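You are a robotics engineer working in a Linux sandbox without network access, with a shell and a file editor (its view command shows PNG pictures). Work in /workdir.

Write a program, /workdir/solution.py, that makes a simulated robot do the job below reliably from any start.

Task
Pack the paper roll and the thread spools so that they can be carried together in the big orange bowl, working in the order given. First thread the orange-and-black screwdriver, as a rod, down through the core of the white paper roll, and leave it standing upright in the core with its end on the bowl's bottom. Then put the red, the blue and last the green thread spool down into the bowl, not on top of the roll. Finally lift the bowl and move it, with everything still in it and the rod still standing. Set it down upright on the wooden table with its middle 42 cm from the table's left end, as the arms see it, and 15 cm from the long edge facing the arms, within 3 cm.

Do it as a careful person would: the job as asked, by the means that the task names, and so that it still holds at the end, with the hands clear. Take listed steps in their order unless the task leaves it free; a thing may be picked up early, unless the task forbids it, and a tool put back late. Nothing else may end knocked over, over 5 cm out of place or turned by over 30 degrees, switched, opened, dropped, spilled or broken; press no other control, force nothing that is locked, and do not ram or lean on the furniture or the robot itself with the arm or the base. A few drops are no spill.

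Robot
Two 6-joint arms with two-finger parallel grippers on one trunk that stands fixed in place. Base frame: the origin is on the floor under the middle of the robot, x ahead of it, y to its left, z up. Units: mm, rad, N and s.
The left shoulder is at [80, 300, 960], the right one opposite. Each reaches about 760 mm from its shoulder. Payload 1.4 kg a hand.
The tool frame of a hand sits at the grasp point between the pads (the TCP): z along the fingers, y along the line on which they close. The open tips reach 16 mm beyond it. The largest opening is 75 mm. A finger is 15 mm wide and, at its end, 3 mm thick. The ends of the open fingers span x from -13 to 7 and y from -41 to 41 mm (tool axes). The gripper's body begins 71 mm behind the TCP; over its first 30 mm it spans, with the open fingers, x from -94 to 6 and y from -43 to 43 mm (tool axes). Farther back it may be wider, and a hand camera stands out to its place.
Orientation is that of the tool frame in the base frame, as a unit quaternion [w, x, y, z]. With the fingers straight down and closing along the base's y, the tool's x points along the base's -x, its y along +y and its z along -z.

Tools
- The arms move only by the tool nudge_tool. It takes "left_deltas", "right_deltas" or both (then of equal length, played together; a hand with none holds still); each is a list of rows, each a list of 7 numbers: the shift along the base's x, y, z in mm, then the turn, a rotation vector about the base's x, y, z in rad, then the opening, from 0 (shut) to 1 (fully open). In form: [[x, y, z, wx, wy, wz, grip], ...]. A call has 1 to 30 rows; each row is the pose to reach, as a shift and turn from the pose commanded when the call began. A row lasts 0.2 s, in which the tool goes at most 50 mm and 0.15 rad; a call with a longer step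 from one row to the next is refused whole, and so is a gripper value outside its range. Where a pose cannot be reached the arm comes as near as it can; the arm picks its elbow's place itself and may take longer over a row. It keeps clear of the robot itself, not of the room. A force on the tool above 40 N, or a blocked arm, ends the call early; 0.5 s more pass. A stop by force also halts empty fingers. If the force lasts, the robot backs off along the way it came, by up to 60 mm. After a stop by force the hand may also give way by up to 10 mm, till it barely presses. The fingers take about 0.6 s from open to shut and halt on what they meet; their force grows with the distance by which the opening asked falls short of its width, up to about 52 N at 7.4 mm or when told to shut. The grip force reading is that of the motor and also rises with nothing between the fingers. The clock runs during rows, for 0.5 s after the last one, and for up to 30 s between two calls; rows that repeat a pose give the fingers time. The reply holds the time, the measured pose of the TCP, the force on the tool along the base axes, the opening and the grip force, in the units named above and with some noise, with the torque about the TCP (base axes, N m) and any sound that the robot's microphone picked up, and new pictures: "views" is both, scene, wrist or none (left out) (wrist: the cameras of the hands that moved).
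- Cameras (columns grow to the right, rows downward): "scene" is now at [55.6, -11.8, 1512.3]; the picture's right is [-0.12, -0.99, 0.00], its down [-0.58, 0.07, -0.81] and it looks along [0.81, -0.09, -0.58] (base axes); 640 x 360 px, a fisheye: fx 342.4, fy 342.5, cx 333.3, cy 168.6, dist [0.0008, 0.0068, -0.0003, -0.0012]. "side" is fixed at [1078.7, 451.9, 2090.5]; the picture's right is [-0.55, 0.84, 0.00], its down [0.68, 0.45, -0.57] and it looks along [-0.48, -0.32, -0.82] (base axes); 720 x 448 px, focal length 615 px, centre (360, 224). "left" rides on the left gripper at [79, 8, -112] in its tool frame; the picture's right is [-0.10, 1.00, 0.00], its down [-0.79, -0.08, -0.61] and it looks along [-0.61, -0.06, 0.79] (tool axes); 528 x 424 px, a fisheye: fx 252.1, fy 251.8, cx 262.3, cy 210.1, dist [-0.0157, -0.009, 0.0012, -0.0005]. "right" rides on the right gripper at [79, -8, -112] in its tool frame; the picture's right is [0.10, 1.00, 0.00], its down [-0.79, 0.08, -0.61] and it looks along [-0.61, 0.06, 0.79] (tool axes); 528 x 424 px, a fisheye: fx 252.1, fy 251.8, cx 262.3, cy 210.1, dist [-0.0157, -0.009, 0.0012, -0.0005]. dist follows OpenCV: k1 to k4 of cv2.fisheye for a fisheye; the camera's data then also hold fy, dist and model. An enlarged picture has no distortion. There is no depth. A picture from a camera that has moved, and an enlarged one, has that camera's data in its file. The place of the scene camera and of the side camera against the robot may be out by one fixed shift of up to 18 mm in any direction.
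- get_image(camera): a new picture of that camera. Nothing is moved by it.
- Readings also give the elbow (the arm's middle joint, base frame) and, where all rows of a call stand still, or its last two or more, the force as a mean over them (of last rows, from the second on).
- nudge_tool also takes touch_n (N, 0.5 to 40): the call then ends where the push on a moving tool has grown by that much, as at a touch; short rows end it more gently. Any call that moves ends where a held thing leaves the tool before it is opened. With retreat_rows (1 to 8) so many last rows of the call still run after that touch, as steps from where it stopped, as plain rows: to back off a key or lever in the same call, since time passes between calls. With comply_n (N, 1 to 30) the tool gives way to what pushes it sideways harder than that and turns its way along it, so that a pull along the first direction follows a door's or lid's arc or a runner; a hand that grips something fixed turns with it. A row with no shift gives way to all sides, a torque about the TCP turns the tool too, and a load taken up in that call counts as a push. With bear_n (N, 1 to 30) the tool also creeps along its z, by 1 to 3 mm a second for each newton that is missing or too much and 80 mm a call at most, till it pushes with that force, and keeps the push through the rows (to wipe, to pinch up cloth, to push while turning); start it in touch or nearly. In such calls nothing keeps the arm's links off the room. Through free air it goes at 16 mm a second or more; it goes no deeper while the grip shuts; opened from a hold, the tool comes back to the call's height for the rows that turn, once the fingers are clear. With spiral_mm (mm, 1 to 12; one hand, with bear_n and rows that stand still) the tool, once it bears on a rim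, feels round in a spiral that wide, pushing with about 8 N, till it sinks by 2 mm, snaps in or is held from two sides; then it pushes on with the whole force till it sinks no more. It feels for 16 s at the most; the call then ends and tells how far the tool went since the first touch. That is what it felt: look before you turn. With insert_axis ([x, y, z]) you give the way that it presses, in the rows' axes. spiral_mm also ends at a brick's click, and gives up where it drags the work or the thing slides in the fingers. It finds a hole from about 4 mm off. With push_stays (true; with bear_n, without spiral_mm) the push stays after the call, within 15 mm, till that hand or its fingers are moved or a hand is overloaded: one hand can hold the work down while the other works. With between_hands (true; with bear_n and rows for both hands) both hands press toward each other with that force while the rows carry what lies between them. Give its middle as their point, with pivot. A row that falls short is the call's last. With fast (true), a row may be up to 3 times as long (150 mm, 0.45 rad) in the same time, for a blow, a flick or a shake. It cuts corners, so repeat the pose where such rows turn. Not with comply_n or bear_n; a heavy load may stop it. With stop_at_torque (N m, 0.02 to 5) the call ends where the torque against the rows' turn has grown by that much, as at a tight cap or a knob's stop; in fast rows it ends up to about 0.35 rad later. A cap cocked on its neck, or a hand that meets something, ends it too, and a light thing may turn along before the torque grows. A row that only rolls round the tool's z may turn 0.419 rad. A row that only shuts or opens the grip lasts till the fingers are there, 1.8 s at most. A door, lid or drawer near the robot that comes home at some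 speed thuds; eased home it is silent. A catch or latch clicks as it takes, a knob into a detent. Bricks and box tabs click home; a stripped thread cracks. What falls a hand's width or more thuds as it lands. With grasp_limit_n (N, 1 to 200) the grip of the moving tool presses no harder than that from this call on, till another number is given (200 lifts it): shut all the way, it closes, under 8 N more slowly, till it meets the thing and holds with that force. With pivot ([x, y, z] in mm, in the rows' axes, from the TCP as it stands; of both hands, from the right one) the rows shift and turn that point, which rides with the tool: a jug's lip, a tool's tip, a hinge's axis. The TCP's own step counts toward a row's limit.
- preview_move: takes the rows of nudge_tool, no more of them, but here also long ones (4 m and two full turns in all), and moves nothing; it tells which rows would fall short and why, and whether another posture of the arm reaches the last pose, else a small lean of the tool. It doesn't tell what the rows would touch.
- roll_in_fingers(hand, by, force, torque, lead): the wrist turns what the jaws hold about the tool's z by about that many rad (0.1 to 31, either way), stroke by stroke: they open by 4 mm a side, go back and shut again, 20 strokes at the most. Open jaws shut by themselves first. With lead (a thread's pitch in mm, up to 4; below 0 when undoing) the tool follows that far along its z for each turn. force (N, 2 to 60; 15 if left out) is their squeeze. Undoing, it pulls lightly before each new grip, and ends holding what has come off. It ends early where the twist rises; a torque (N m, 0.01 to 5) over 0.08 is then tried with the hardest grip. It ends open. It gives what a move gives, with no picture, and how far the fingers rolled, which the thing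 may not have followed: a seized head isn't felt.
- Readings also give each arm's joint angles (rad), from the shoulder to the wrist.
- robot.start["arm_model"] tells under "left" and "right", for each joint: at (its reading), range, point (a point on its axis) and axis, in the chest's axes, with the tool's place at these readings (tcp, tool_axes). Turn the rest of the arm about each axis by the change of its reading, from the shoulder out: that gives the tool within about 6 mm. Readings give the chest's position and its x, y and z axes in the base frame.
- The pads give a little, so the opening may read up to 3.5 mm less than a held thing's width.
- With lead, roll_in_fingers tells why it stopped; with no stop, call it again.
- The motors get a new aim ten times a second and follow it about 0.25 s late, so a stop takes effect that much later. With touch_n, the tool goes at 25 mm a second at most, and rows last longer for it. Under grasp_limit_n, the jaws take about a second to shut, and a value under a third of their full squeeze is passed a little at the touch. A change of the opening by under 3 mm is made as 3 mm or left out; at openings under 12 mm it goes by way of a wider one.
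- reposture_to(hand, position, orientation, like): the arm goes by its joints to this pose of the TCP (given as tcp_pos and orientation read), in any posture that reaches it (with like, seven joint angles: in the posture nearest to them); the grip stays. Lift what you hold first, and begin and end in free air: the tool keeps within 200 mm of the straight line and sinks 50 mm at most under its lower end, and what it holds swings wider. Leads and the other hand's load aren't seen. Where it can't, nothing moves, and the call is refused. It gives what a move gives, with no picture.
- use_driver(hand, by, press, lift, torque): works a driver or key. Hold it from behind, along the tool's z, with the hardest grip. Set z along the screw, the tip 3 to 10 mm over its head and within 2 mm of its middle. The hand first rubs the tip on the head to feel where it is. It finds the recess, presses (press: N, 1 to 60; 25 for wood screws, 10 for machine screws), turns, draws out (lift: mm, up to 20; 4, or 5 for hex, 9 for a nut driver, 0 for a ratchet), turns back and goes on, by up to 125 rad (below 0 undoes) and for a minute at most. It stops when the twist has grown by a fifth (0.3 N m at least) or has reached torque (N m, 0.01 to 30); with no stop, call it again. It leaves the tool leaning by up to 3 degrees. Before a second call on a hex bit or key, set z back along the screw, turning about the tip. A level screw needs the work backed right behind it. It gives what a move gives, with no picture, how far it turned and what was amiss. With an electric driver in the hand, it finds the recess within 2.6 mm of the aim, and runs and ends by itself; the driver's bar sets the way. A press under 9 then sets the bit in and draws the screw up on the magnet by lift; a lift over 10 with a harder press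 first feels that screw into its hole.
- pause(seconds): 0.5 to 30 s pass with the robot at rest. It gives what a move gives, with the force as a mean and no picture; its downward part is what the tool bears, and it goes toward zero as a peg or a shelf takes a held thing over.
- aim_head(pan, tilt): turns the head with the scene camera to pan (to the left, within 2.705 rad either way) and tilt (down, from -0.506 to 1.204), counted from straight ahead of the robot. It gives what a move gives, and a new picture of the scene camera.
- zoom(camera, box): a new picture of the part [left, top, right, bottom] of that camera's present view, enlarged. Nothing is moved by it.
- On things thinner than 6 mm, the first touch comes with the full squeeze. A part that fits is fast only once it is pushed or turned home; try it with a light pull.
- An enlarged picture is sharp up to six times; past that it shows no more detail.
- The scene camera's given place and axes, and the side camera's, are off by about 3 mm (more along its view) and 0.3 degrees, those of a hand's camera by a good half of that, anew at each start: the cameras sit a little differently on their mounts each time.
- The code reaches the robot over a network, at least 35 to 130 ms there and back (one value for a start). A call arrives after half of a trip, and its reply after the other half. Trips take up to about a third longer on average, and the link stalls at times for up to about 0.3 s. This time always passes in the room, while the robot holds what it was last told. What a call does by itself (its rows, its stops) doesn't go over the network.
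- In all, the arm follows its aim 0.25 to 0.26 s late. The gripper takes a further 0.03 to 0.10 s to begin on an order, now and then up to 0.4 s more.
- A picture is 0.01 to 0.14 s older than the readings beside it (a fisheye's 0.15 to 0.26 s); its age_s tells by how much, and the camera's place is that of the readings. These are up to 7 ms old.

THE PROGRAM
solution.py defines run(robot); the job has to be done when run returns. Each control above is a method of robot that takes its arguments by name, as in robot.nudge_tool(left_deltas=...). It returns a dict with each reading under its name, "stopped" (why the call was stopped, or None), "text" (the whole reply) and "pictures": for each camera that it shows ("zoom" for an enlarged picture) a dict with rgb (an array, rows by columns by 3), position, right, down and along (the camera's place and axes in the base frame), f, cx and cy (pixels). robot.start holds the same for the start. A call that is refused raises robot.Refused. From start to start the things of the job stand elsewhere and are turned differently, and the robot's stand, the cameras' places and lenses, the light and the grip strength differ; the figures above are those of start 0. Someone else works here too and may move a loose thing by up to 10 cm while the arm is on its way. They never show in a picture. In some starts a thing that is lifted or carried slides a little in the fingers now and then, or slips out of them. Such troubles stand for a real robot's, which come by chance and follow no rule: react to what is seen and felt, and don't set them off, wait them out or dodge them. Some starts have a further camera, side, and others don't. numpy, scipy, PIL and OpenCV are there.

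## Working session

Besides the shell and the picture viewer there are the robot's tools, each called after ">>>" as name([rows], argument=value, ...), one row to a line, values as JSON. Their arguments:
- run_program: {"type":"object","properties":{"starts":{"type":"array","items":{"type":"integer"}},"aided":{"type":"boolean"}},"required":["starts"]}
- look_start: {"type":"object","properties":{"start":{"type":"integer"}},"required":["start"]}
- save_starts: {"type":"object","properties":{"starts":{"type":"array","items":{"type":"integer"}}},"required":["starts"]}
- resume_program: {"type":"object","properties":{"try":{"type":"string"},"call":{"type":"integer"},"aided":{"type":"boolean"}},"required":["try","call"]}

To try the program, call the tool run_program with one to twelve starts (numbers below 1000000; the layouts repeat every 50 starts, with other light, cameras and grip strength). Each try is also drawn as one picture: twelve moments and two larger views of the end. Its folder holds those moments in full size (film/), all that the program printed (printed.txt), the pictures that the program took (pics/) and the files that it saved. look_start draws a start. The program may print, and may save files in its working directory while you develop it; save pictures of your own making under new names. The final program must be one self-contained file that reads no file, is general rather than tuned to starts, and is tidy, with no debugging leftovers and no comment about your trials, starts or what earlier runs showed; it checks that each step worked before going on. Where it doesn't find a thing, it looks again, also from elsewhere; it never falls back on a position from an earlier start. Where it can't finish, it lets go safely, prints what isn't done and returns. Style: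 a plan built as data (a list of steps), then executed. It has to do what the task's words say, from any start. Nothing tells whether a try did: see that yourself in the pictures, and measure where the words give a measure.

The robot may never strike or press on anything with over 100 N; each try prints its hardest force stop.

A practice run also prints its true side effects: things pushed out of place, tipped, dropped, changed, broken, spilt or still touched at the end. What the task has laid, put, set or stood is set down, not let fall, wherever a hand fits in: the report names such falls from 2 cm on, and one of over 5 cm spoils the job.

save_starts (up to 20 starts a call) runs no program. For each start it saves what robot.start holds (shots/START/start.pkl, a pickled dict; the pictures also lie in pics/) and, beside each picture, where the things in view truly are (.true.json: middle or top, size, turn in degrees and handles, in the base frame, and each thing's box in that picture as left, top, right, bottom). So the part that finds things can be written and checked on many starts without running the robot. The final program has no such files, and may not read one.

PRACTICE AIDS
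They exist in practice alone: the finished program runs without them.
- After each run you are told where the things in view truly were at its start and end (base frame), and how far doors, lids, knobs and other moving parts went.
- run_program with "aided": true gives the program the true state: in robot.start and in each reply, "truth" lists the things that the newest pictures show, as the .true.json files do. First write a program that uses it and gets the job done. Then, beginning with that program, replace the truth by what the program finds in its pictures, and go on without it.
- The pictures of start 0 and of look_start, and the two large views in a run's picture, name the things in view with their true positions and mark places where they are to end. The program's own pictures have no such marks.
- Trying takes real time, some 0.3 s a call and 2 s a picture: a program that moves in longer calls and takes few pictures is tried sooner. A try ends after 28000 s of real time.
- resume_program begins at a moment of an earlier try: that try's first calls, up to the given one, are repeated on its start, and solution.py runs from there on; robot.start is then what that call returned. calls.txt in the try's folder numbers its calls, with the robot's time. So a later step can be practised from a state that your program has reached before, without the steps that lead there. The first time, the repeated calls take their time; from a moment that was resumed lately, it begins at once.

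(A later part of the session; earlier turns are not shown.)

```bash
cd /workdir; sed -n 160,182p src/b_vision.py; cat src/c_arm.py src/d_scene.py
```

```text
def best_shift(view, edges, reach, steps=14, cap=0.3):
    """The shift of the edges in the picture (pixels) that suits it best, and its score."""
    line = np.linspace(-reach, reach, 2 * steps + 1)
    shifts = combinations(line, line).T[:, None]
    gap = max(1.4 * reach / steps, 1.5)
    contrasts = []
    for name, points, normals in edges:
        pixels, outward = edge_pixels(view, points, normals)
        inside, outside = (view.sample(view.maps[name], pixels + shifts + side * gap * outward)
                           for side in (-1, 1))
        contrasts.append(np.clip(inside - outside, -cap, cap) * view.shows(pixels + shifts))
    scores = np.concatenate(contrasts, 1).mean(1) / cap
    return shifts[scores.argmax(), 0], scores.max()


def snap(view, edges, reach):
    """For each edge point the picture's own edge near it, as (point, pixel, normal, found)."""
    blur = max(1.0, reach / 8)
    offsets = np.arange(-reach - 3 * blur, reach + 3 * blur, 0.5)
    weights = np.exp(-0.5 * (offsets / reach) ** 2) * (abs(offsets) <= reach)
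    matches = []
    for name, points, normals in edges:
# ---------------------------------------------------------------- the arms

# The six joints used here are: azimuth, shoulder, elbow, pitch, yaw and roll.
JOINT_LOW = np.array([-1.6, -1.4, 0.50, -1.536, -1.536, -1.92])
JOINT_HIGH = np.array([1.6, 2.0, 2.9, 1.536, 1.536, 1.92])
SHOULDER_OUT, UPPER_ARM, WRIST_LINK = 20.0, 264.0, 74.0
FOREARM = np.array([245.0, 0.0, 60.0])
TOOL_OFFSET = np.array([44.0, 0.0, 166.3])
DOWNWARD = np.diag([-1.0, 1.0, -1.0])
CAMERA_AT = np.array([79.0, 0.0, -112.0])
CLEAR_SIGHT = np.array([-0.25, 0.0, 0.97])    # from the camera, past the fingers
FULL_OPENING = 75.0
PAD = np.array([-4.0, 0.0, 3.0])              # the middle of the fingers' ends

# A finger as (z, lowest x, thickness) in the tool's frame; its other side is at x = 6.
FINGER = np.array([(-68, -96, 30), (-52, -96, 28), (-45, -72, 24), (-33, -55, 18), (-23, -45, 13),
                   (-13, -34, 9), (0, -22, 6), (8, -14, 4.5), (16, -6, 3)])
FINGER_SKIN = np.array([
    (x, y, z) for z in np.r_[16:-30:-5, -36:-69:-8]
    for low, thick in [[np.interp(z, FINGER[:, 0], FINGER[:, k]) for k in (1, 2)]]
    for x in np.linspace(low, 6, 2 + int(-low / 22)) for y in (0, thick)])
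# The rest of the hand as spheres (x, y, z, radius), and the whole of it roughly.
HAND = np.array(
    [(x, y, -79, 10) for x in np.linspace(-82, -4, 5) for y in np.linspace(-40, 40, 5)]
    + [(-44, 0, z, 30) for z in (-112, -130, -148)] + [(-81, 0, -95, 15), (-44, 0, -166, 40)]
    + [(x, 0, -113, 8) for x in range(-10, 70, 13)] + [(79, 0, -113, 25)], float)
ROUGH_HAND = np.array([(-8, 0, -15, 45), (-44, 0, -75, 68), (-44, 0, -150, 45),
                       (30, 0, -113, 25), (79, 0, -113, 25)], float)

# What may be wrong with an arm's readings: lasting errors of its joints, errors of its
# joints that go with the posture, its base's place, and its camera's seat.
LASTING, PASSING, BASE, SEAT = slice(0, 6), slice(6, 12), slice(12, 15), slice(15, 21)
ERROR_SPREAD = np.r_[np.radians([1.5, 1.5, 1.5, 3, 3, 4.5]), np.radians([0.3, 0.3, 0.3, 0.5, 0.5, 0.5]),
                     [9, 9, 7], [1.2, 1.2, 1.5], np.radians([0.2, 0.2, 0.2])]

# Friction holds a joint until its aim leads it by about this much.
SLACK = np.radians([0.15, 0.3, 0.2, 0.2, 0.25, 0.25])


def forward(base, joints):
    """The tool's pose, and spheres round the forearm and the wrist."""
    azimuth, shoulder, elbow, pitch, yaw, roll = np.moveaxis(joints, -1, 0)
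    plane = turn(UP, azimuth)
    elbow_at = base + apply(plane, SHOULDER_OUT * X + apply(turn(Y, shoulder), UPPER_ARM * UP))
    pitch_at = elbow_at + apply(plane @ turn(Y, shoulder + elbow - np.pi / 2), FOREARM)
    link = plane @ turn(Y, shoulder + elbow + pitch - np.pi)
    wrist_at = pitch_at - WRIST_LINK * link[..., 2]
    axes = link @ turn(X, yaw) @ turn(UP, roll) @ DOWNWARD
    centres = [elbow_at + share * (pitch_at - elbow_at) for share in (0, 0.25, 0.5, 0.75, 1)]
    centres = np.stack(centres + [wrist_at + 50 * link[..., 0]], -2)
    return Pose(wrist_at + apply(axes, TOOL_OFFSET), axes), centres


def inverse(base, pose):
    """The joints for a pose of the tool; beyond reach the elbow comes out straight."""
    wrist = pose.position - apply(pose.axes, TOOL_OFFSET) - base
    azimuth = bearing(wrist)
    rest = turn(UP, -azimuth) @ pose.axes @ DOWNWARD
    yaw = np.arcsin(np.clip(-rest[..., 1, 2], -1, 1))
    tilt = np.arctan2(rest[..., 0, 2], rest[..., 2, 2])
    roll = np.arctan2(rest[..., 1, 0], rest[..., 1, 1])
    out = norm(wrist[..., :2]) + WRIST_LINK * np.sin(tilt) - SHOULDER_OUT
    up = wrist[..., 2] + WRIST_LINK * np.cos(tilt)
    lower = norm(FOREARM)
    bend = np.arccos(np.clip((out ** 2 + up ** 2 - UPPER_ARM ** 2 - lower ** 2)
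                             / (2 * UPPER_ARM * lower), -1, 1))
    shoulder = np.arctan2(out, up) - np.arctan2(lower * np.sin(bend), UPPER_ARM + lower * np.cos(bend))
    elbow = bend + np.arctan2(FOREARM[2], FOREARM[0])
    return np.stack([azimuth, shoulder, elbow, tilt + np.pi - shoulder - elbow, yaw, roll], -1)


def leeway(joints):
    """How far the joints are from their limits."""
    return np.minimum(joints - JOINT_LOW, JOINT_HIGH - joints).min(-1)


def hand_axes(direction, tilt, side=0.0):
    """The fingers tilted from the vertical toward a direction, and then sideways."""
    return turn(UP, direction) @ turn(X, side) @ turn(Y, -tilt) @ DOWNWARD


def way_out(pose):
    """The most upward way that runs along the fingers' faces."""
    across = pose.axes[..., 1]
    return unit(UP - times(across[..., 2], across))


def hand_spheres(opening):
    finger = FINGER_SKIN + 0.5 * opening * Y
    skin = np.concatenate([finger, finger * (1, -1, 1)])
    return np.r_[np.c_[skin, np.zeros(len(skin))], HAND]


class Arm:
    """One arm: its readings, what is known of their errors, and what it holds."""

    def __init__(self, name, start):
        self.name = name
        self.side = 1 if name == "left" else -1
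        self.base = np.array([60.0, 300.0 * self.side, 960.0])
        self.parking = np.array([0.9 * self.side, 0, 1.5, 1.3, 0, 0])
        self.read(start)
        self.lens = View(start["pictures"][name])
        self.seat = self.read_pose.inverse @ self.lens.camera
        self.error, self.covariance = np.zeros(21), np.diag(ERROR_SPREAD ** 2)
        self.sighted_at = self.joints
        self.lead = np.zeros(6)
        self.opening = FULL_OPENING
        self.load = None        # the name of the thing in the fingers
        self.hold = None        # its pose in the tool's frame
        self.grasp = None       # the tool's pose when it took it

    def read(self, reply):
        if f"{self.name}_tcp_pos" in reply:
            w, x, y, z = reply[f"{self.name}_orientation"]
            axes = Rotation.from_quat([x, y, z, w]).as_matrix()
            self.read_pose = Pose(reply[f"{self.name}_tcp_pos"], axes)
            self.joints = inverse(self.base, self.read_pose)
            self.width = reply[f"{self.name}_grip_width"]
            self.force = np.array(reply[f"{self.name}_wrist_force"])

    @property
    def pose(self):
        return self.model(self.joints)[0]

    @property
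    def holds(self):
        """Whether the fingers are still kept apart by the load."""
        return self.width > (2.5 if self.load == "bowl" else 18.0)

    def model(self, joints, error=None):
        error = self.error if error is None else error
        return forward(self.base + error[BASE], joints + error[LASTING] + error[PASSING])

    def joints_for(self, pose):
        return inverse(self.base + self.error[BASE], pose) - self.error[LASTING] - self.error[PASSING]

    def spheres(self, joints, hand):
        """Centres and radii of the arm's spheres, with those given for the hand."""
        pose, links = self.model(joints)
        return (np.concatenate([pose.carry(hand[:, :3]), links], -2),
                np.r_[hand[:, 3], np.full(links.shape[-2], 45.0)])

    def parts(self):
        """The arm as convex clouds of points."""
        centres, radii = self.spheres(self.joints, hand_spheres(self.width))
        balls = centres[:, None] + times(radii[:, None] + 2, unit(combinations(*[(-1, 0, 1)] * 3).T))
        fingers = 2 * len(FINGER_SKIN)
        return [*balls[:fingers].reshape(2, -1, 3), *balls[fingers:]]

    def aims(self, rows):
        """The joints to ask for, row by row, so that friction leaves the arm at these."""
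        before, leads = self.lead, []
        for step in np.diff(rows, axis=0, prepend=[self.joints]):
            self.lead = np.clip(self.lead + 3 * step, -SLACK, SLACK)
            leads.append(self.lead - before)
        return rows + leads

    def true_view(self, view):
        """A picture of this arm's camera, just taken, as from where that camera truly is."""
        seat = self.read_pose.inverse @ view.camera
        return view.taken_from(self.pose @ seat.nudged(self.error[SEAT]))

    def sight(self, view, thing, edges, covariance, reach, least):
        """Learn from a picture of a thing where the arm and the thing are; None if it isn't there."""
        seat = self.pose.inverse @ view.camera

        def model(x):
            camera = self.model(self.joints, x)[0] @ seat.nudged(x[SEAT] - self.error[SEAT])
            return view.taken_from(camera), thing.nudged(x[21:])

        kept = np.ones(21)
        kept[PASSING] = np.exp(-norm(self.joints - self.sighted_at))
        prior = self.covariance * np.outer(kept, kept) + np.diag((1 - kept ** 2) * ERROR_SPREAD ** 2)
        x, posterior, support = fit_edges(model, edges, np.r_[kept * self.error, np.zeros(6)],
                                          linalg.block_diag(prior, covariance), reach)
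        if support < least:
            return None
        self.error, self.covariance, self.sighted_at = x[:21], posterior[:21, :21], self.joints
        return thing.nudged(x[21:])


# ---------------------------------------------------------------- where the arms can go

ROOMY = 22.0            # clearance kept on free moves
FLOOR = 35.0            # and so much more over the table, where things may have been moved
TABLE_MARGIN = 20.0     # the table counts as this much larger
CLUTTER_HEIGHT = 220.0  # other things may stand behind those of the job, up to this height


def between(start, stop, count):
    return start + times(np.linspace(0, 1, count), stop - start)


class Scene:
    """What is known of the table, the things and the arms."""

    def __init__(self, arms):
        self.arms = arms
        self.table = None
        self.bowl = None
        self.loose = {}         # poses of things on the table
        self.packed = {"roll": Pose(np.zeros(3))}   # and of those in the bowl, within its frame
        self.clutter_from = 0.0
        self.random = np.random.default_rng(0)

    @property
    def things(self):
        return {"bowl": self.bowl, **self.loose,
                **{name: self.bowl @ pose for name, pose in self.packed.items()}}

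    @property
    def bowl_edges(self):
        return filled_bowl_edges(self.packed["roll"].position)

    def push_back_clutter(self):
        farthest = max(pose.carry(SHAPES[name].skin)[:, 0].max() for name, pose in self.things.items())
        self.clutter_from = max(self.clutter_from, farthest + 35)

    def distance(self, points, ignore=(), floor=0.0):
        """How far points are from the things, from what may stand behind them and from the table."""
        height = points[..., 2] - self.table.height
        gaps = [np.maximum(self.clutter_from - points[..., 0], height - CLUTTER_HEIGHT)]
        if "table" not in ignore:
            gaps.append(np.maximum(height - floor, -self.table.inset(points) - TABLE_MARGIN))
        gaps += [SHAPES[name].distance(pose.local(points))
                 for name, pose in self.things.items() if name not in ignore]
        return np.min(gaps, 0)

    def clearance(self, arm, joints, opening=None, ignore=(), laden=False, floor=0.0):
        """The least gap round the arm at each of these joints; laden counts in what it holds."""
        hand = hand_spheres(arm.opening if opening is None else opening)
        if laden and arm.load:
            skin = arm.hold.carry(SHAPES[arm.load].skin)
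            hand = np.r_[hand, np.c_[skin, np.zeros(len(skin))]]
        centres, radii = arm.spheres(joints, hand)
        gaps = self.distance(centres, ignore, floor)
        for other in self.arms:
            if other is not arm and other.name not in ignore:
                for centre, radius in zip(*other.spheres(other.joints, ROUGH_HAND)):
                    gaps = np.minimum(gaps, norm(centres - centre) - radius - 15)
        return (gaps - radii).min(-1)

    def ease(self, arm, poses, least_gap, ample_gap, **how):
        """A cost for each pose: none with room and reach to spare, infinite where they lack."""
        joints = arm.joints_for(poses)
        spare = leeway(joints)
        gaps = np.full(spare.shape, -np.inf)
        reached = np.flatnonzero(spare > 0.04)
        for chunk in np.array_split(reached, len(reached) // 500 + 1):
            if len(chunk):
                gaps.flat[chunk] = self.clearance(arm, joints.reshape(-1, 6)[chunk], **how)
        cost = (1 - ramp(spare, 0.04, 0.25)) ** 2 + 2 * (1 - ramp(gaps, least_gap, ample_gap)) ** 2
        return np.where(gaps > least_gap, cost, np.inf)

    def route(self, arm, goal):
        """Joints to pass on a short way to the goal that keeps clear, with the load over the table."""
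        def room(joints):
            gaps = self.clearance(arm, joints, laden=True, floor=FLOOR)
            if arm.load:
                gaps = np.minimum(gaps, self.table.inset((arm.model(joints)[0] @ arm.hold).position))
            return gaps

        ends = np.array([arm.joints, goal])
        end_poses, end_room = arm.model(ends)[0], room(ends)

        def free(joints):
            away = norm(arm.model(joints)[0].position[:, None] - end_poses.position)
            return room(joints) > np.minimum(ROOMY, (end_room - 2 + 0.1 * away).min(1))

        for scatter in (0.0, 0.2, 0.35, 0.6):
            nodes = ends
            if scatter:
                raised = end_poses + combinations((0, -50, -120), (0,), (30, 70, 130, 200)).T[:, None]
                tries = np.r_[arm.joints_for(raised).reshape(-1, 6),
                              between(*ends, 250) + self.random.normal(0, scatter, (250, 6))]
                tries = tries[leeway(tries) > 0.08]
                nodes = np.r_[ends, tries[free(tries)]]
            corners = arm.spheres(nodes, ROUGH_HAND)[0]
            lengths = (norm(corners[:, None] - corners).max(-1) + 80 * norm(nodes[:, None] - nodes))
            costs, checked = lengths + 30, set()
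            for _ in range(300):
                before = dijkstra(costs, indices=1, return_predecessors=True)[1]
                if before[0] < 0:
                    break
                chain = [0]
                while chain[-1] != 1:
                    chain.append(before[chain[-1]])
                for a, b in set(zip(chain, chain[1:])) - checked:
                    if not free(between(nodes[a], nodes[b], int(lengths[a, b] / 15) + 3)).all():
                        costs[a, b] = costs[b, a] = np.inf
                        break
                    checked.add((a, b))
                else:
                    return nodes[chain]
        raise Trouble(f"the {arm.name} arm has no clear way")

    def viewpoints(self, arm, target, distances, gap):
        """Joints at which the hand's camera looks at the target from one of these distances."""
        direction, tilt, roll, distance = combinations(
            np.linspace(-0.9, 0.9, 7), np.linspace(0.1, 1.3, 7), np.linspace(-1.6, 1.6, 9), distances)
        axes = hand_axes(bearing(target - arm.base) + direction, tilt) @ turn(UP, roll)
        poses = Pose(target - apply(axes, times(distance, CLEAR_SIGHT) + CAMERA_AT), axes)
        joints = arm.joints_for(poses)
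        good = np.isfinite(self.ease(arm, poses, gap, gap + 1, laden=True))
        return joints[good & (leeway(joints) > 0.15) & (poses.position[:, 0] > 300)]


# ---------------------------------------------------------------- how to take and put things

HOVER = 60.0
TIP_GAP = 2.5           # between the fingers' ends and the table
SPOOL_HOLD = 19.0       # above a standing spool's middle
GRASP_TILTS = np.arange(-0.7, 1.1, 0.1)
OPENINGS = {"screwdriver": 56.0, "bowl": 36.0, **dict.fromkeys(THREADS, 56.0)}
SPOOL_HOVER = 150.0     # height of a spool's middle before it goes down into the bowl
GAP_MIDDLE = 79.0       # between the roll and the bowl's rim
RELEASE_PLAY = 8.0      # how far the fingers open to let a spool go
THREADING_DEPTHS = np.array([-35.0, -12.0, 12.0, 45.0, 75.0, CORE_DEPTH - 6, CORE_DEPTH + 5])


def cheapest(costs, lack):
    if not np.isfinite(costs).any():
        raise Trouble(lack)
    return np.unravel_index(np.argmin(costs), np.shape(costs))


def backed_off(arm, poses, shift, pivot=np.zeros(3)):
    """The poses shifted, with the fingers tipped outward as far as the arm's reach then asks for."""
    moved = (poses + shift) @ Pose(pivot)
    across = unit(np.cross(moved.position - arm.base, UP))
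    least = np.clip(arm.joints_for(poses)[..., 2] - 1e-3, JOINT_LOW[2] + 0.02, JOINT_LOW[2] + 0.12)
    tipped = np.zeros(moved.position.shape[:-1])
    for _ in range(14):
        result = Pose(moved.position, turn(across, tipped) @ moved.axes) @ Pose(-pivot)
        straight = arm.joints_for(result)[..., 2] < least
        if not straight.any():
            break
        tipped = tipped + 0.03 * straight
    return result


def way_down(arm, pose, gaps):
    """Stages on the way to a pose, along the fingers' faces."""
    return backed_off(arm, pose, times(gaps, way_out(pose)))


def grasps(scene, arm, name, thing, opening):
    """Poses to take a thing from the table, and their costs, by (direction, tilt, side).

    thing may be a stack of poses that all stand or all lie.
    """
    target, sides = thing.position, np.linspace(-0.3, 0.3, 7)
    if name == "screwdriver":
        directions = bearing(thing.axis)[..., None] + all_round(2)
    elif np.max(thing.lean) > 0.5:
        directions = bearing(thing.axis)[..., None] + all_round(4)
    else:
        directions = bearing(target - arm.base)[..., None] + np.linspace(-0.9, 0.9, 13)
        target, sides = target + SPOOL_HOLD * UP, np.zeros(1)
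    axes = hand_axes(directions[..., None, None], GRASP_TILTS[:, None], sides)
    poses = Pose(target[..., None, None, None, :] - apply(axes, PAD), axes)
    hand = hand_spheres(opening)
    lowest = poses.position[..., 2] + (axes[..., 2, :] @ hand[:, :3].T - hand[:, 3]).min(-1)
    held_back = np.maximum(scene.table.height + TIP_GAP - lowest, 0)
    poses = poses + times(held_back, way_out(poses))
    costs = (held_back / 6) ** 2 + np.abs(sides)
    costs = costs + scene.ease(arm, poses, 3, 18, opening=opening, ignore=("table", name))
    camera = poses.position + apply(axes, CAMERA_AT)
    costs[(held_back > 9) | (camera[..., 2] < scene.table.height + 33)] = np.inf
    open_to = np.nonzero(np.isfinite(costs))
    above = way_down(arm, poses[open_to], HOVER)
    costs[open_to] += np.where(leeway(arm.joints_for(above)) > 0.04, 0, np.inf)
    return poses, costs


def threading_poses(scene, hold, direction, lean, depth):
    """The tool's pose that has the screwdriver's tip so deep in the core."""
    level = axes_along(hold.axis, UP).T
    axes = turn(UP, direction) @ turn(Y, lean) @ level
    mouth = scene.things["roll"].at(ROLL_TOP)
    return Pose(mouth + times(-ROD_TIP - depth, axes @ hold.axis) - axes @ hold.position, axes)


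def threading(scene, arm, hold):
    """The best way of the hand down to the core's bottom, as (direction, leans), and its cost."""
    direction, first, last = combinations(
        bearing(scene.bowl.position - arm.base) + np.linspace(-0.9, 0.9, 13),
        np.linspace(-0.3, 0.06, 7), (-0.12, -0.06, 0.0, 0.06))
    leans = first[:, None] + times(last - first, ramp(THREADING_DEPTHS, -35, CORE_DEPTH))
    poses = threading_poses(scene, hold, direction[:, None], leans, THREADING_DEPTHS)
    spare = leeway(arm.joints_for(poses)).min(1)
    costs = np.where(spare > 0.04, (1 - ramp(spare, 0.04, 0.25)) ** 2, np.inf)
    costs += 2 * abs(first) + 3 * (0.06 - last)
    costs += scene.ease(arm, poses[:, -1], 8, 25, opening=FULL_OPENING)
    best = costs.argmin()
    return (direction[best], leans[best]), costs[best]


def rod_handling(scene, arm):
    """How to take the screwdriver, and a pose to lay it down in first if it can't go straight in."""
    rod, opening = scene.loose["screwdriver"], OPENINGS["screwdriver"]
    poses, costs = grasps(scene, arm, "screwdriver", rod, opening)
    onward = np.full(costs.shape[:2], np.inf)
    for tilt in np.flatnonzero(GRASP_TILTS < 0):
        onward[0, tilt] = threading(scene, arm, poses[0, tilt, 3].inverse @ rod)[1]
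    direct = costs + onward[..., None]
    if direct.min() < 2.0:
        return poses[cheapest(direct, "")], None

    inset, aside, direction = combinations(
        np.arange(40.0, 170.0, 25), np.arange(-210.0, 220.0, 35),
        np.add.outer((-np.pi / 2, np.pi / 2), (-0.4, 0, 0.4)).ravel())
    places = arm.base + times(aside, Y)
    places += times(inset - (places - scene.table.corner) @ scene.table.inward, X)
    laid = lying_rod(places, bearing(places - arm.base) + direction, scene.table.height)
    gaps = scene.distance(laid.carry(SHAPES["screwdriver"].skin), ("table", "screwdriver")).min(1)
    laid = laid[(gaps > 30) & (scene.table.inset(laid.at(ROD_TIP)) > 5)]
    laid_poses, laid_costs = grasps(scene, arm, "screwdriver", laid, opening)
    again = (laid_costs + onward[..., None]).min((1, 2, 3))
    again += norm(laid.position - rod.position) / 300 + 1 - ramp(scene.table.inset(laid.position), 40, 70)
    total = again[:, None, None] + 0.5 * (laid_costs.min(-1) + costs.min(-1))
    if direct.min() < total.min() + 1.0:
        return poses[cheapest(direct, "")], None
    place, way, tilt = cheapest(total, "the screwdriver can't be taken where it lies")
    return (poses[way, tilt, costs[way, tilt].argmin()],
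            laid_poses[place, way, tilt, laid_costs[place, way, tilt].argmin()])


def way_into_gap(scene, arm, placing):
    """Stages from above down to a placing, which keep to the gap's middle as long as they can."""
    placing = Pose(placing.position[..., None, :], placing.axes[..., None, :, :])
    spool = (placing @ arm.hold).position - scene.bowl.position
    rises = (SPOOL_HOVER - spool[..., 2]) * (1, 0.7, 0.45, 0.25, 0.1, 0)
    outward = np.minimum(GAP_MIDDLE - norm(spool[..., :2]), 0.3 * rises)
    return backed_off(arm, placing, times(rises, UP) + times(outward, unit(flat(spool))), arm.hold.position)


def spool_placing(scene, arm):
    """The hand's pose that has its spool lowest in the gap round the roll, within the bowl's frame."""
    around, slant, tilt, radius = combinations(
        all_round(36), (-0.4, -0.2, 0.0, 0.2, 0.4), np.arange(0.3, 1.05, 0.05), (70.0, 72.0, 74.0, 77.0))
    axes = hand_axes(around + np.pi + slant, tilt)
    poses = Pose(scene.bowl.position + times(radius, heading(around)) - apply(axes, arm.hold.position), axes)
    poses = poses[leeway(arm.joints_for(poses + 70 * UP)) > 0.04]
    skin = arm.hold.carry(SHAPES[arm.load].skin)
    hand = hand_spheres(arm.width + RELEASE_PLAY)
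    options = []
    for height in np.r_[90:35:-2]:
        lowered = poses + height * UP
        hand_gaps = (scene.distance(lowered.carry(hand[:, :3])) - hand[:, 3]).min(-1)
        fits = (hand_gaps > 2.5) & (scene.distance(lowered.carry(skin)).min(-1) > 1.0)
        poses, lowered = poses[fits], lowered[fits]
        if not fits.any():
            break
        crowding = sum(1 - ramp(norm(flat((lowered @ arm.hold).position - other.position)), 33, 50)
                       for name, other in scene.things.items() if name in THREADS)
        costs = height - 0.7 * np.minimum(hand_gaps[fits], 6) + 5 * crowding
        options += [(costs[i], lowered[i]) for i in np.argsort(costs)[:60]]
    if options:
        costs = np.array([cost for cost, _ in options])
        poses = Pose(np.array([p.position for _, p in options]), np.array([p.axes for _, p in options]))
        ways = way_into_gap(scene, arm, poses)
        costs += 3 * scene.ease(arm, ways[:, :3], 3, 7, opening=arm.width, laden=True).max(1)
        costs += 3 * scene.ease(arm, ways[:, 3:], 0.5, 1, opening=arm.width, laden=True).max(1)
    return scene.bowl.inverse @ poses[cheapest(costs if options else [np.inf],
                                               "the hand finds no room to put the spool down in the bowl")]


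def rim_grasps(scene, shift):
    """For both hands, poses on opposite sides of the rim that they can also reach after the shift."""
    around, tilt = np.meshgrid(np.pi / 2 + np.linspace(-0.9, 0.9, 19), np.arange(0.2, 1.3, 0.05),
                               indexing="ij")
    options = []
    for arm in scene.arms:
        side = around if arm.side > 0 else around - np.pi
        axes = hand_axes(around - np.pi / 2, tilt, -0.14 * arm.side)
        depth = np.interp(tilt, (0.8, 1.25), (17, 7))
        middle = PAD - times(depth / np.cos(tilt - 0.39), unit((0.38, 0, 0.92)))
        poses = Pose(106 * heading(side) + RIM_HEIGHT * UP - apply(axes, middle), axes)
        start = scene.bowl @ poses
        costs = scene.ease(arm, start, 2, 9, opening=OPENINGS["bowl"], ignore=("left", "right"))
        for moved in (way_down(arm, start, HOVER), start + 35 * UP,
                      start + shift, start + shift + 35 * UP):
            spare = leeway(arm.joints_for(moved))
            costs += np.where(spare > 0.04, (1 - ramp(spare, 0.04, 0.25)) ** 2, np.inf)
        options.append((poses, costs + 0.5 * tilt))
    best, = cheapest(sum(costs.min(1) for _, costs in options), "the hands can't reach the bowl's rim")
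    return [poses[best, costs[best].argmin()] for poses, costs in options]
```

```bash
cd /workdir; sed -n 1,290p src/e_job.py
```

```text
# ---------------------------------------------------------------- moving and looking

HEAD_TILT = 0.9
ROW_SHIFT, ROW_TURN, MOST_ROWS = 36.0, 0.115, 30
HARDEST_LAG = 13.0      # the arms are soft: lagging so far behind, a hand presses with a few newtons


class Rig:
    """The robot's controls, in terms of true poses."""

    def __init__(self, robot):
        self.robot = robot
        self.arms = [Arm(name, robot.start) for name in ("left", "right")]
        self.scene = Scene(self.arms)
        self.head = None

    def call(self, control, **arguments):
        try:
            reply = getattr(self.robot, control)(**arguments)
        except self.robot.Refused as refusal:
            raise Trouble(f"{control} was refused: {refusal}") from None
        for arm in self.arms:
            arm.read(reply)
        return reply

    def aim_head(self, pan=0.0):
        self.head = View(self.call("aim_head", pan=pan, tilt=HEAD_TILT)["pictures"]["scene"])
        return self.head

    def picture(self, arm=None, around=None, radius=None, of_load=False):
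        """From a hand's camera or else the head's; enlarged to what is around a point, if given."""
        camera = arm.name if arm else "scene"
        if around is None:
            view = View(self.call("get_image", camera=camera)["pictures"][camera])
        else:
            lens = arm.lens.taken_from(arm.pose @ arm.seat) if arm else self.head
            half = min(radius * lens.pixels_per_mm(around), lens.size.min() / 2 - 1)
            middle = np.clip(lens.project(around), half + 0.5, lens.size - half - 0.5)
            box = np.r_[middle - half, middle + half].tolist()
            view = View(self.call("zoom", camera=camera, box=box)["pictures"]["zoom"])
        view = arm.true_view(view) if arm else view
        for each in self.arms:
            view = view.hiding(each.parts())
            if each.load and not of_load:
                view = view.hiding([(each.pose @ each.hold).carry(SHAPES[each.load].skin)])
        return view

    def play(self, paths, speed=ROW_SHIFT):
        """Move the arms together through closely spaced joints."""
        efforts = []
        for arm, path in paths.items():
            poses = forward(arm.base, path)[0]
            steps = poses[:-1].change_to(poses[1:])
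            efforts += [norm(steps[:, :3]) / speed, norm(steps[:, 3:]) / min(ROW_TURN, speed / 200)]
        effort = np.r_[0, np.cumsum(np.max(efforts, 0) + 1e-9)]
        phase = np.linspace(0, 1, int(1.5 * effort[-1]) + 2)[1:]
        marks = effort[-1] * np.r_[phase - np.sin(2 * np.pi * phase) / (4 * np.pi), 1]
        rows = {}
        for arm, path in paths.items():
            joints = np.transpose([np.interp(marks, effort, joint) for joint in path.T])
            rows[arm] = forward(arm.base, arm.aims(joints))[0]
        origins = {arm: arm.read_pose for arm in paths}
        for first in range(0, len(marks), MOST_ROWS):
            deltas = {}
            for arm, poses in rows.items():
                changes = origins[arm].change_to(poses[first:first + MOST_ROWS])
                grips = np.full(len(changes), arm.opening / FULL_OPENING)
                deltas[f"{arm.name}_deltas"] = np.c_[changes, grips].tolist()
                origins[arm] = poses[first + len(changes) - 1]
            stopped = self.call("nudge_tool", **deltas)["stopped"]
            if stopped:
                raise Trouble(f"the move was stopped: {stopped}")
        for arm, poses in rows.items():
            if norm(poses[-1].position - arm.read_pose.position) > 30:
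                raise Trouble(f"the {arm.name} arm fell short of its aim")

    def through(self, arm, stations):
        self.play({arm: np.concatenate([between(a, b, 40) for a, b in zip(stations, stations[1:])])})

    def travel(self, arm, goal):
        """Take an arm round what is in the way, to a pose or to joints."""
        joints = arm.joints_for(goal) if isinstance(goal, Pose) else goal
        if leeway(joints) < 0:
            raise Trouble(f"the {arm.name} arm can't reach there")
        if abs(joints - arm.joints).max() > 0.04:
            self.through(arm, self.scene.route(arm, joints))

    def straight(self, targets, speed=20.0):
        """Move the tools along straight lines."""
        paths = {arm: arm.joints_for(arm.pose.nudged(between(0, arm.pose.change_to(target), 30)))
                 for arm, target in targets.items()}
        for arm, path in paths.items():
            if leeway(path).min() < min(leeway(path[0]), 0) - 0.1:
                raise Trouble(f"the {arm.name} arm can't reach there")
        self.play(paths, speed)

    def descend(self, ways, short, speed=10.0):
        """Come down in stages, each making up for the lag of the one before, till something bears.

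        short is how far above its last pose a hand may be held up.
        """
        pressed = dict.fromkeys(ways, 0.0)

        def above(arm, index):
            return arm.pose.position[2] - ways[arm].position[index, 2]

        for index in range(min(len(way.position) for way in ways.values())):
            if max(above(arm, index) for arm in ways) > 1.5:
                self.straight({arm: way[index] for arm, way in ways.items()}, speed)
                pressed = {arm: max(pressed[arm] + above(arm, index), 0) for arm in ways}
            if np.mean(list(pressed.values())) > HARDEST_LAG:
                short -= max(above(arm, -1) for arm in ways)
                self.straight({arm: arm.pose + 0.4 * pressed[arm] * UP for arm in ways}, speed)
                break
        if short < 0:
            raise Trouble("something is in the way")

    def fingers(self, arms, opening):
        for arm in arms:
            arm.opening = min(opening, FULL_OPENING)
        row = [0.0] * 6 + [arms[0].opening / FULL_OPENING]
        self.call("nudge_tool", **{f"{arm.name}_deltas": [row, row] for arm in arms})

    def park(self):
        for arm in self.arms:
            if not arm.load:
                self.travel(arm, arm.parking)


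# ---------------------------------------------------------------- the steps

# The wrist's yaw and roll in the pictures from which an arm learns its errors.
CALIBRATION_WRISTS = [(0.0, 0.0), (0.5, 1.5), (-0.6, 0.2), (0.0, -1.5)]
AIM_NEARER = 9.0        # the bowl is set this much nearer to the arms, which eases their reach
CARRY_HEIGHT = 36.0


class Job(Rig):
    """The steps of the plan; each raises Trouble where it fails, and can be tried again."""

    # ---- keeping track of things

    def outlooks(self):
        """Pictures of the table: enlarged ones from the head, then ones from elsewhere."""
        table = self.scene.table
        spots = [table.corner + 170 * table.inward + way * table.rightward for way in (250, 800, 520)]
        for spot in spots:
            yield self.picture(around=spot, radius=270)
        for pan, spot in zip((0.5, -0.5), spots):
            self.aim_head(pan)
            view = self.picture(around=spot, radius=380)
            self.aim_head()
            yield view
        for arm, spot in zip(self.arms, spots):
            for aim in (spot, self.scene.bowl.position + 150 * arm.side * Y + 60 * X):
                if not arm.load and self.look_from(arm, aim, (300, 380), lambda j: self.from_above(arm, j)):
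                    yield self.picture(arm)

    @staticmethod
    def from_above(arm, joints):
        return 4 * (arm.model(joints)[0].axes @ CLEAR_SIGHT)[:, 2]

    def look_from(self, arm, target, distances, cost, gap=35):
        """Bring a hand's camera to the best place to see a target from, if there is one."""
        joints = self.scene.viewpoints(arm, target, distances, gap)
        if len(joints):
            self.travel(arm, joints[np.argmin(cost(joints) + 0.2 * norm(joints - arm.joints))])
        return len(joints) > 0

    def bowl_near(self, guess, reach):
        """Measure the bowl and the roll in it with the head's camera. Tells whether they are there."""
        scene = self.scene
        freedom = spread((100, 100, 0 if scene.table else 20))
        view = self.picture(around=guess.at(55), radius=135 + reach)
        bowl, support = fit_thing(view, guess, scene.bowl_edges, freedom, reach)
        if support < 0.45:
            return False
        roll, support = fit_thing(view, bowl, roll_edges, spread((10, 10, 0)), 12)
        if support > 0.45:
            scene.packed["roll"] = bowl.inverse @ roll
        scene.bowl = fit_thing(view, bowl, scene.bowl_edges, freedom, 5)[0]
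        return True

    def find_bowl(self):
        """Look for the bowl where it was, and then all over the table."""
        scene = self.scene
        if scene.bowl and self.bowl_near(scene.bowl, 14):
            return
        height = scene.table.height if scene.table else TABLE_ABOUT
        for pan in (0.0, 0.5, -0.5):
            view = self.aim_head(pan)
            if pan:
                self.aim_head()
            for guess in bowl_candidates(view, height):
                guess, support = fit_thing(view, guess, filled_bowl_edges(), spread((100, 100, 10)), 40)
                if support > 0.35 and self.bowl_near(Pose(flat(guess.position) + height * UP), 25):
                    return
        raise Trouble("the bowl is not to be seen")

    def look_around(self, wanted=None):
        """With the arms out of the way, find the bowl and what is still to be packed.

        Tells whether the wanted thing is on the table.
        """
        scene = self.scene
        self.park()
        self.find_bowl()
        if "screwdriver" in scene.packed:
            self.rod_stands()
        missing = {"screwdriver", *THREADS} - set(scene.packed) - {arm.load for arm in self.arms}
        for count, view in enumerate(self.outlooks() if missing else (), 1):
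            for name in sorted(missing):
                pose = (find_spool(view, scene.table, scene.bowl, name) if name in THREADS
                        else find_rod(view, scene.table, scene.bowl))
                if pose:
                    scene.loose[name] = pose
                    missing.remove(name)
            if not missing or (count >= 3 and wanted not in missing):
                break
        scene.push_back_clutter()
        return wanted not in missing

    def sight_bowl(self, arm, reach=14, least=0.45):
        """Tie a hand to the bowl by a look from its camera."""
        view = self.picture(arm)
        if not arm.sight(view, self.scene.bowl, self.scene.bowl_edges, spread(0.7), reach, least):
            raise Trouble(f"the {arm.name} hand doesn't see the bowl where it should be")

    def rod_stands(self, arm=None):
        """Measure the screwdriver in the roll's core. Tells whether it stands there."""
        roll = self.scene.things["roll"]
        rod = find_standing_rod(self.picture(arm, roll.at(150), 100), roll)
        if rod:
            self.scene.packed["screwdriver"] = self.scene.bowl.inverse @ rod
        return rod is not None

    def spool_lies_in_bowl(self, colour, arm, spot):
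        """Look into the bowl at a spot. Tells whether there is a spool besides the earlier ones."""
        scene = self.scene
        if not self.look_from(arm, spot, (200, 250, 300), lambda j: self.from_above(arm, j)):
            return False
        self.sight_bowl(arm)
        view = self.picture(arm, scene.bowl.at(60), 130)
        seen = spools_in_gap(view, scene.bowl)
        for name in set(THREADS) & set(scene.packed) - {colour}:
            seen.sort(key=lambda spool: norm(spool.position - scene.things[name].position))
            if seen and norm(flat(seen[0].position - scene.things[name].position)) < 22:
                scene.packed[name] = scene.bowl.inverse @ seen.pop(0)
        if seen:
            scene.packed[colour] = scene.bowl.inverse @ min(seen, key=lambda s: norm(s.position - spot))
        return bool(seen)

    def measure_load(self, arm, views, edges, swings, reach):
        """See how a thing lies in the fingers. Tells how far that is from what was thought."""
        guesses = [arm.pose @ Pose(np.zeros(3), turn(Y, swing)) @ arm.hold for swing in swings]
        thing = max(guesses, key=lambda guess: sum(likeness(view, guess, edges, reach) for view in views))
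        x, covariance, seen = np.zeros(6), spread(reach / 2, 0.1), False
        for view in views:
            fit = fit_edges(lambda x: (view, thing.nudged(x)), edges, x, covariance, reach)
            if fit[2] > 0.35:
                x, covariance, seen = fit[0], fit[1], True
        if not seen:
            raise Trouble(f"the {arm.load} doesn't show in the fingers")
        ends = times(np.array([-1.0, 1.0]), UP) * 22 + (ROD_TIP * UP if arm.load == "screwdriver" else 0)
        before, arm.hold = arm.hold, arm.pose.inverse @ thing.nudged(x)
        return norm(arm.hold.carry(ends) - before.carry(ends)).max()

    # ---- taking and leaving things

    def holder(self, name):
        return next((arm for arm in self.arms if arm.load == name), None)

    def check_hold(self, arm):
        if not arm.holds:
            raise Trouble(f"the {arm.load} is not in the fingers")

    def take(self, arm, name, grasp):
        """Take a thing from the table, correcting the grasp by close looks."""
        thing = self.scene.loose[name]
        hold = grasp.inverse @ thing
        edges, least = (spool_edges, 0.5) if name in THREADS else (rod_edges, 0.25)
        arm.opening = OPENINGS[name]
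        self.travel(arm, way_down(arm, grasp, HOVER))
        for gaps in ([30.0], [16.0, 6.0, 0.0]):
            view = self.picture(arm, thing.position, 60 if name in THREADS else 110)
            thing = arm.sight(view, thing, edges, spread((4, 4, 1), (0, 0, 0.06 * (thing.lean > 0.5))),
                              14, least)
            if not thing:
                raise Trouble(f"the {name} is no longer where it was")
            self.scene.loose[name], grasp = thing, thing @ hold.inverse
```

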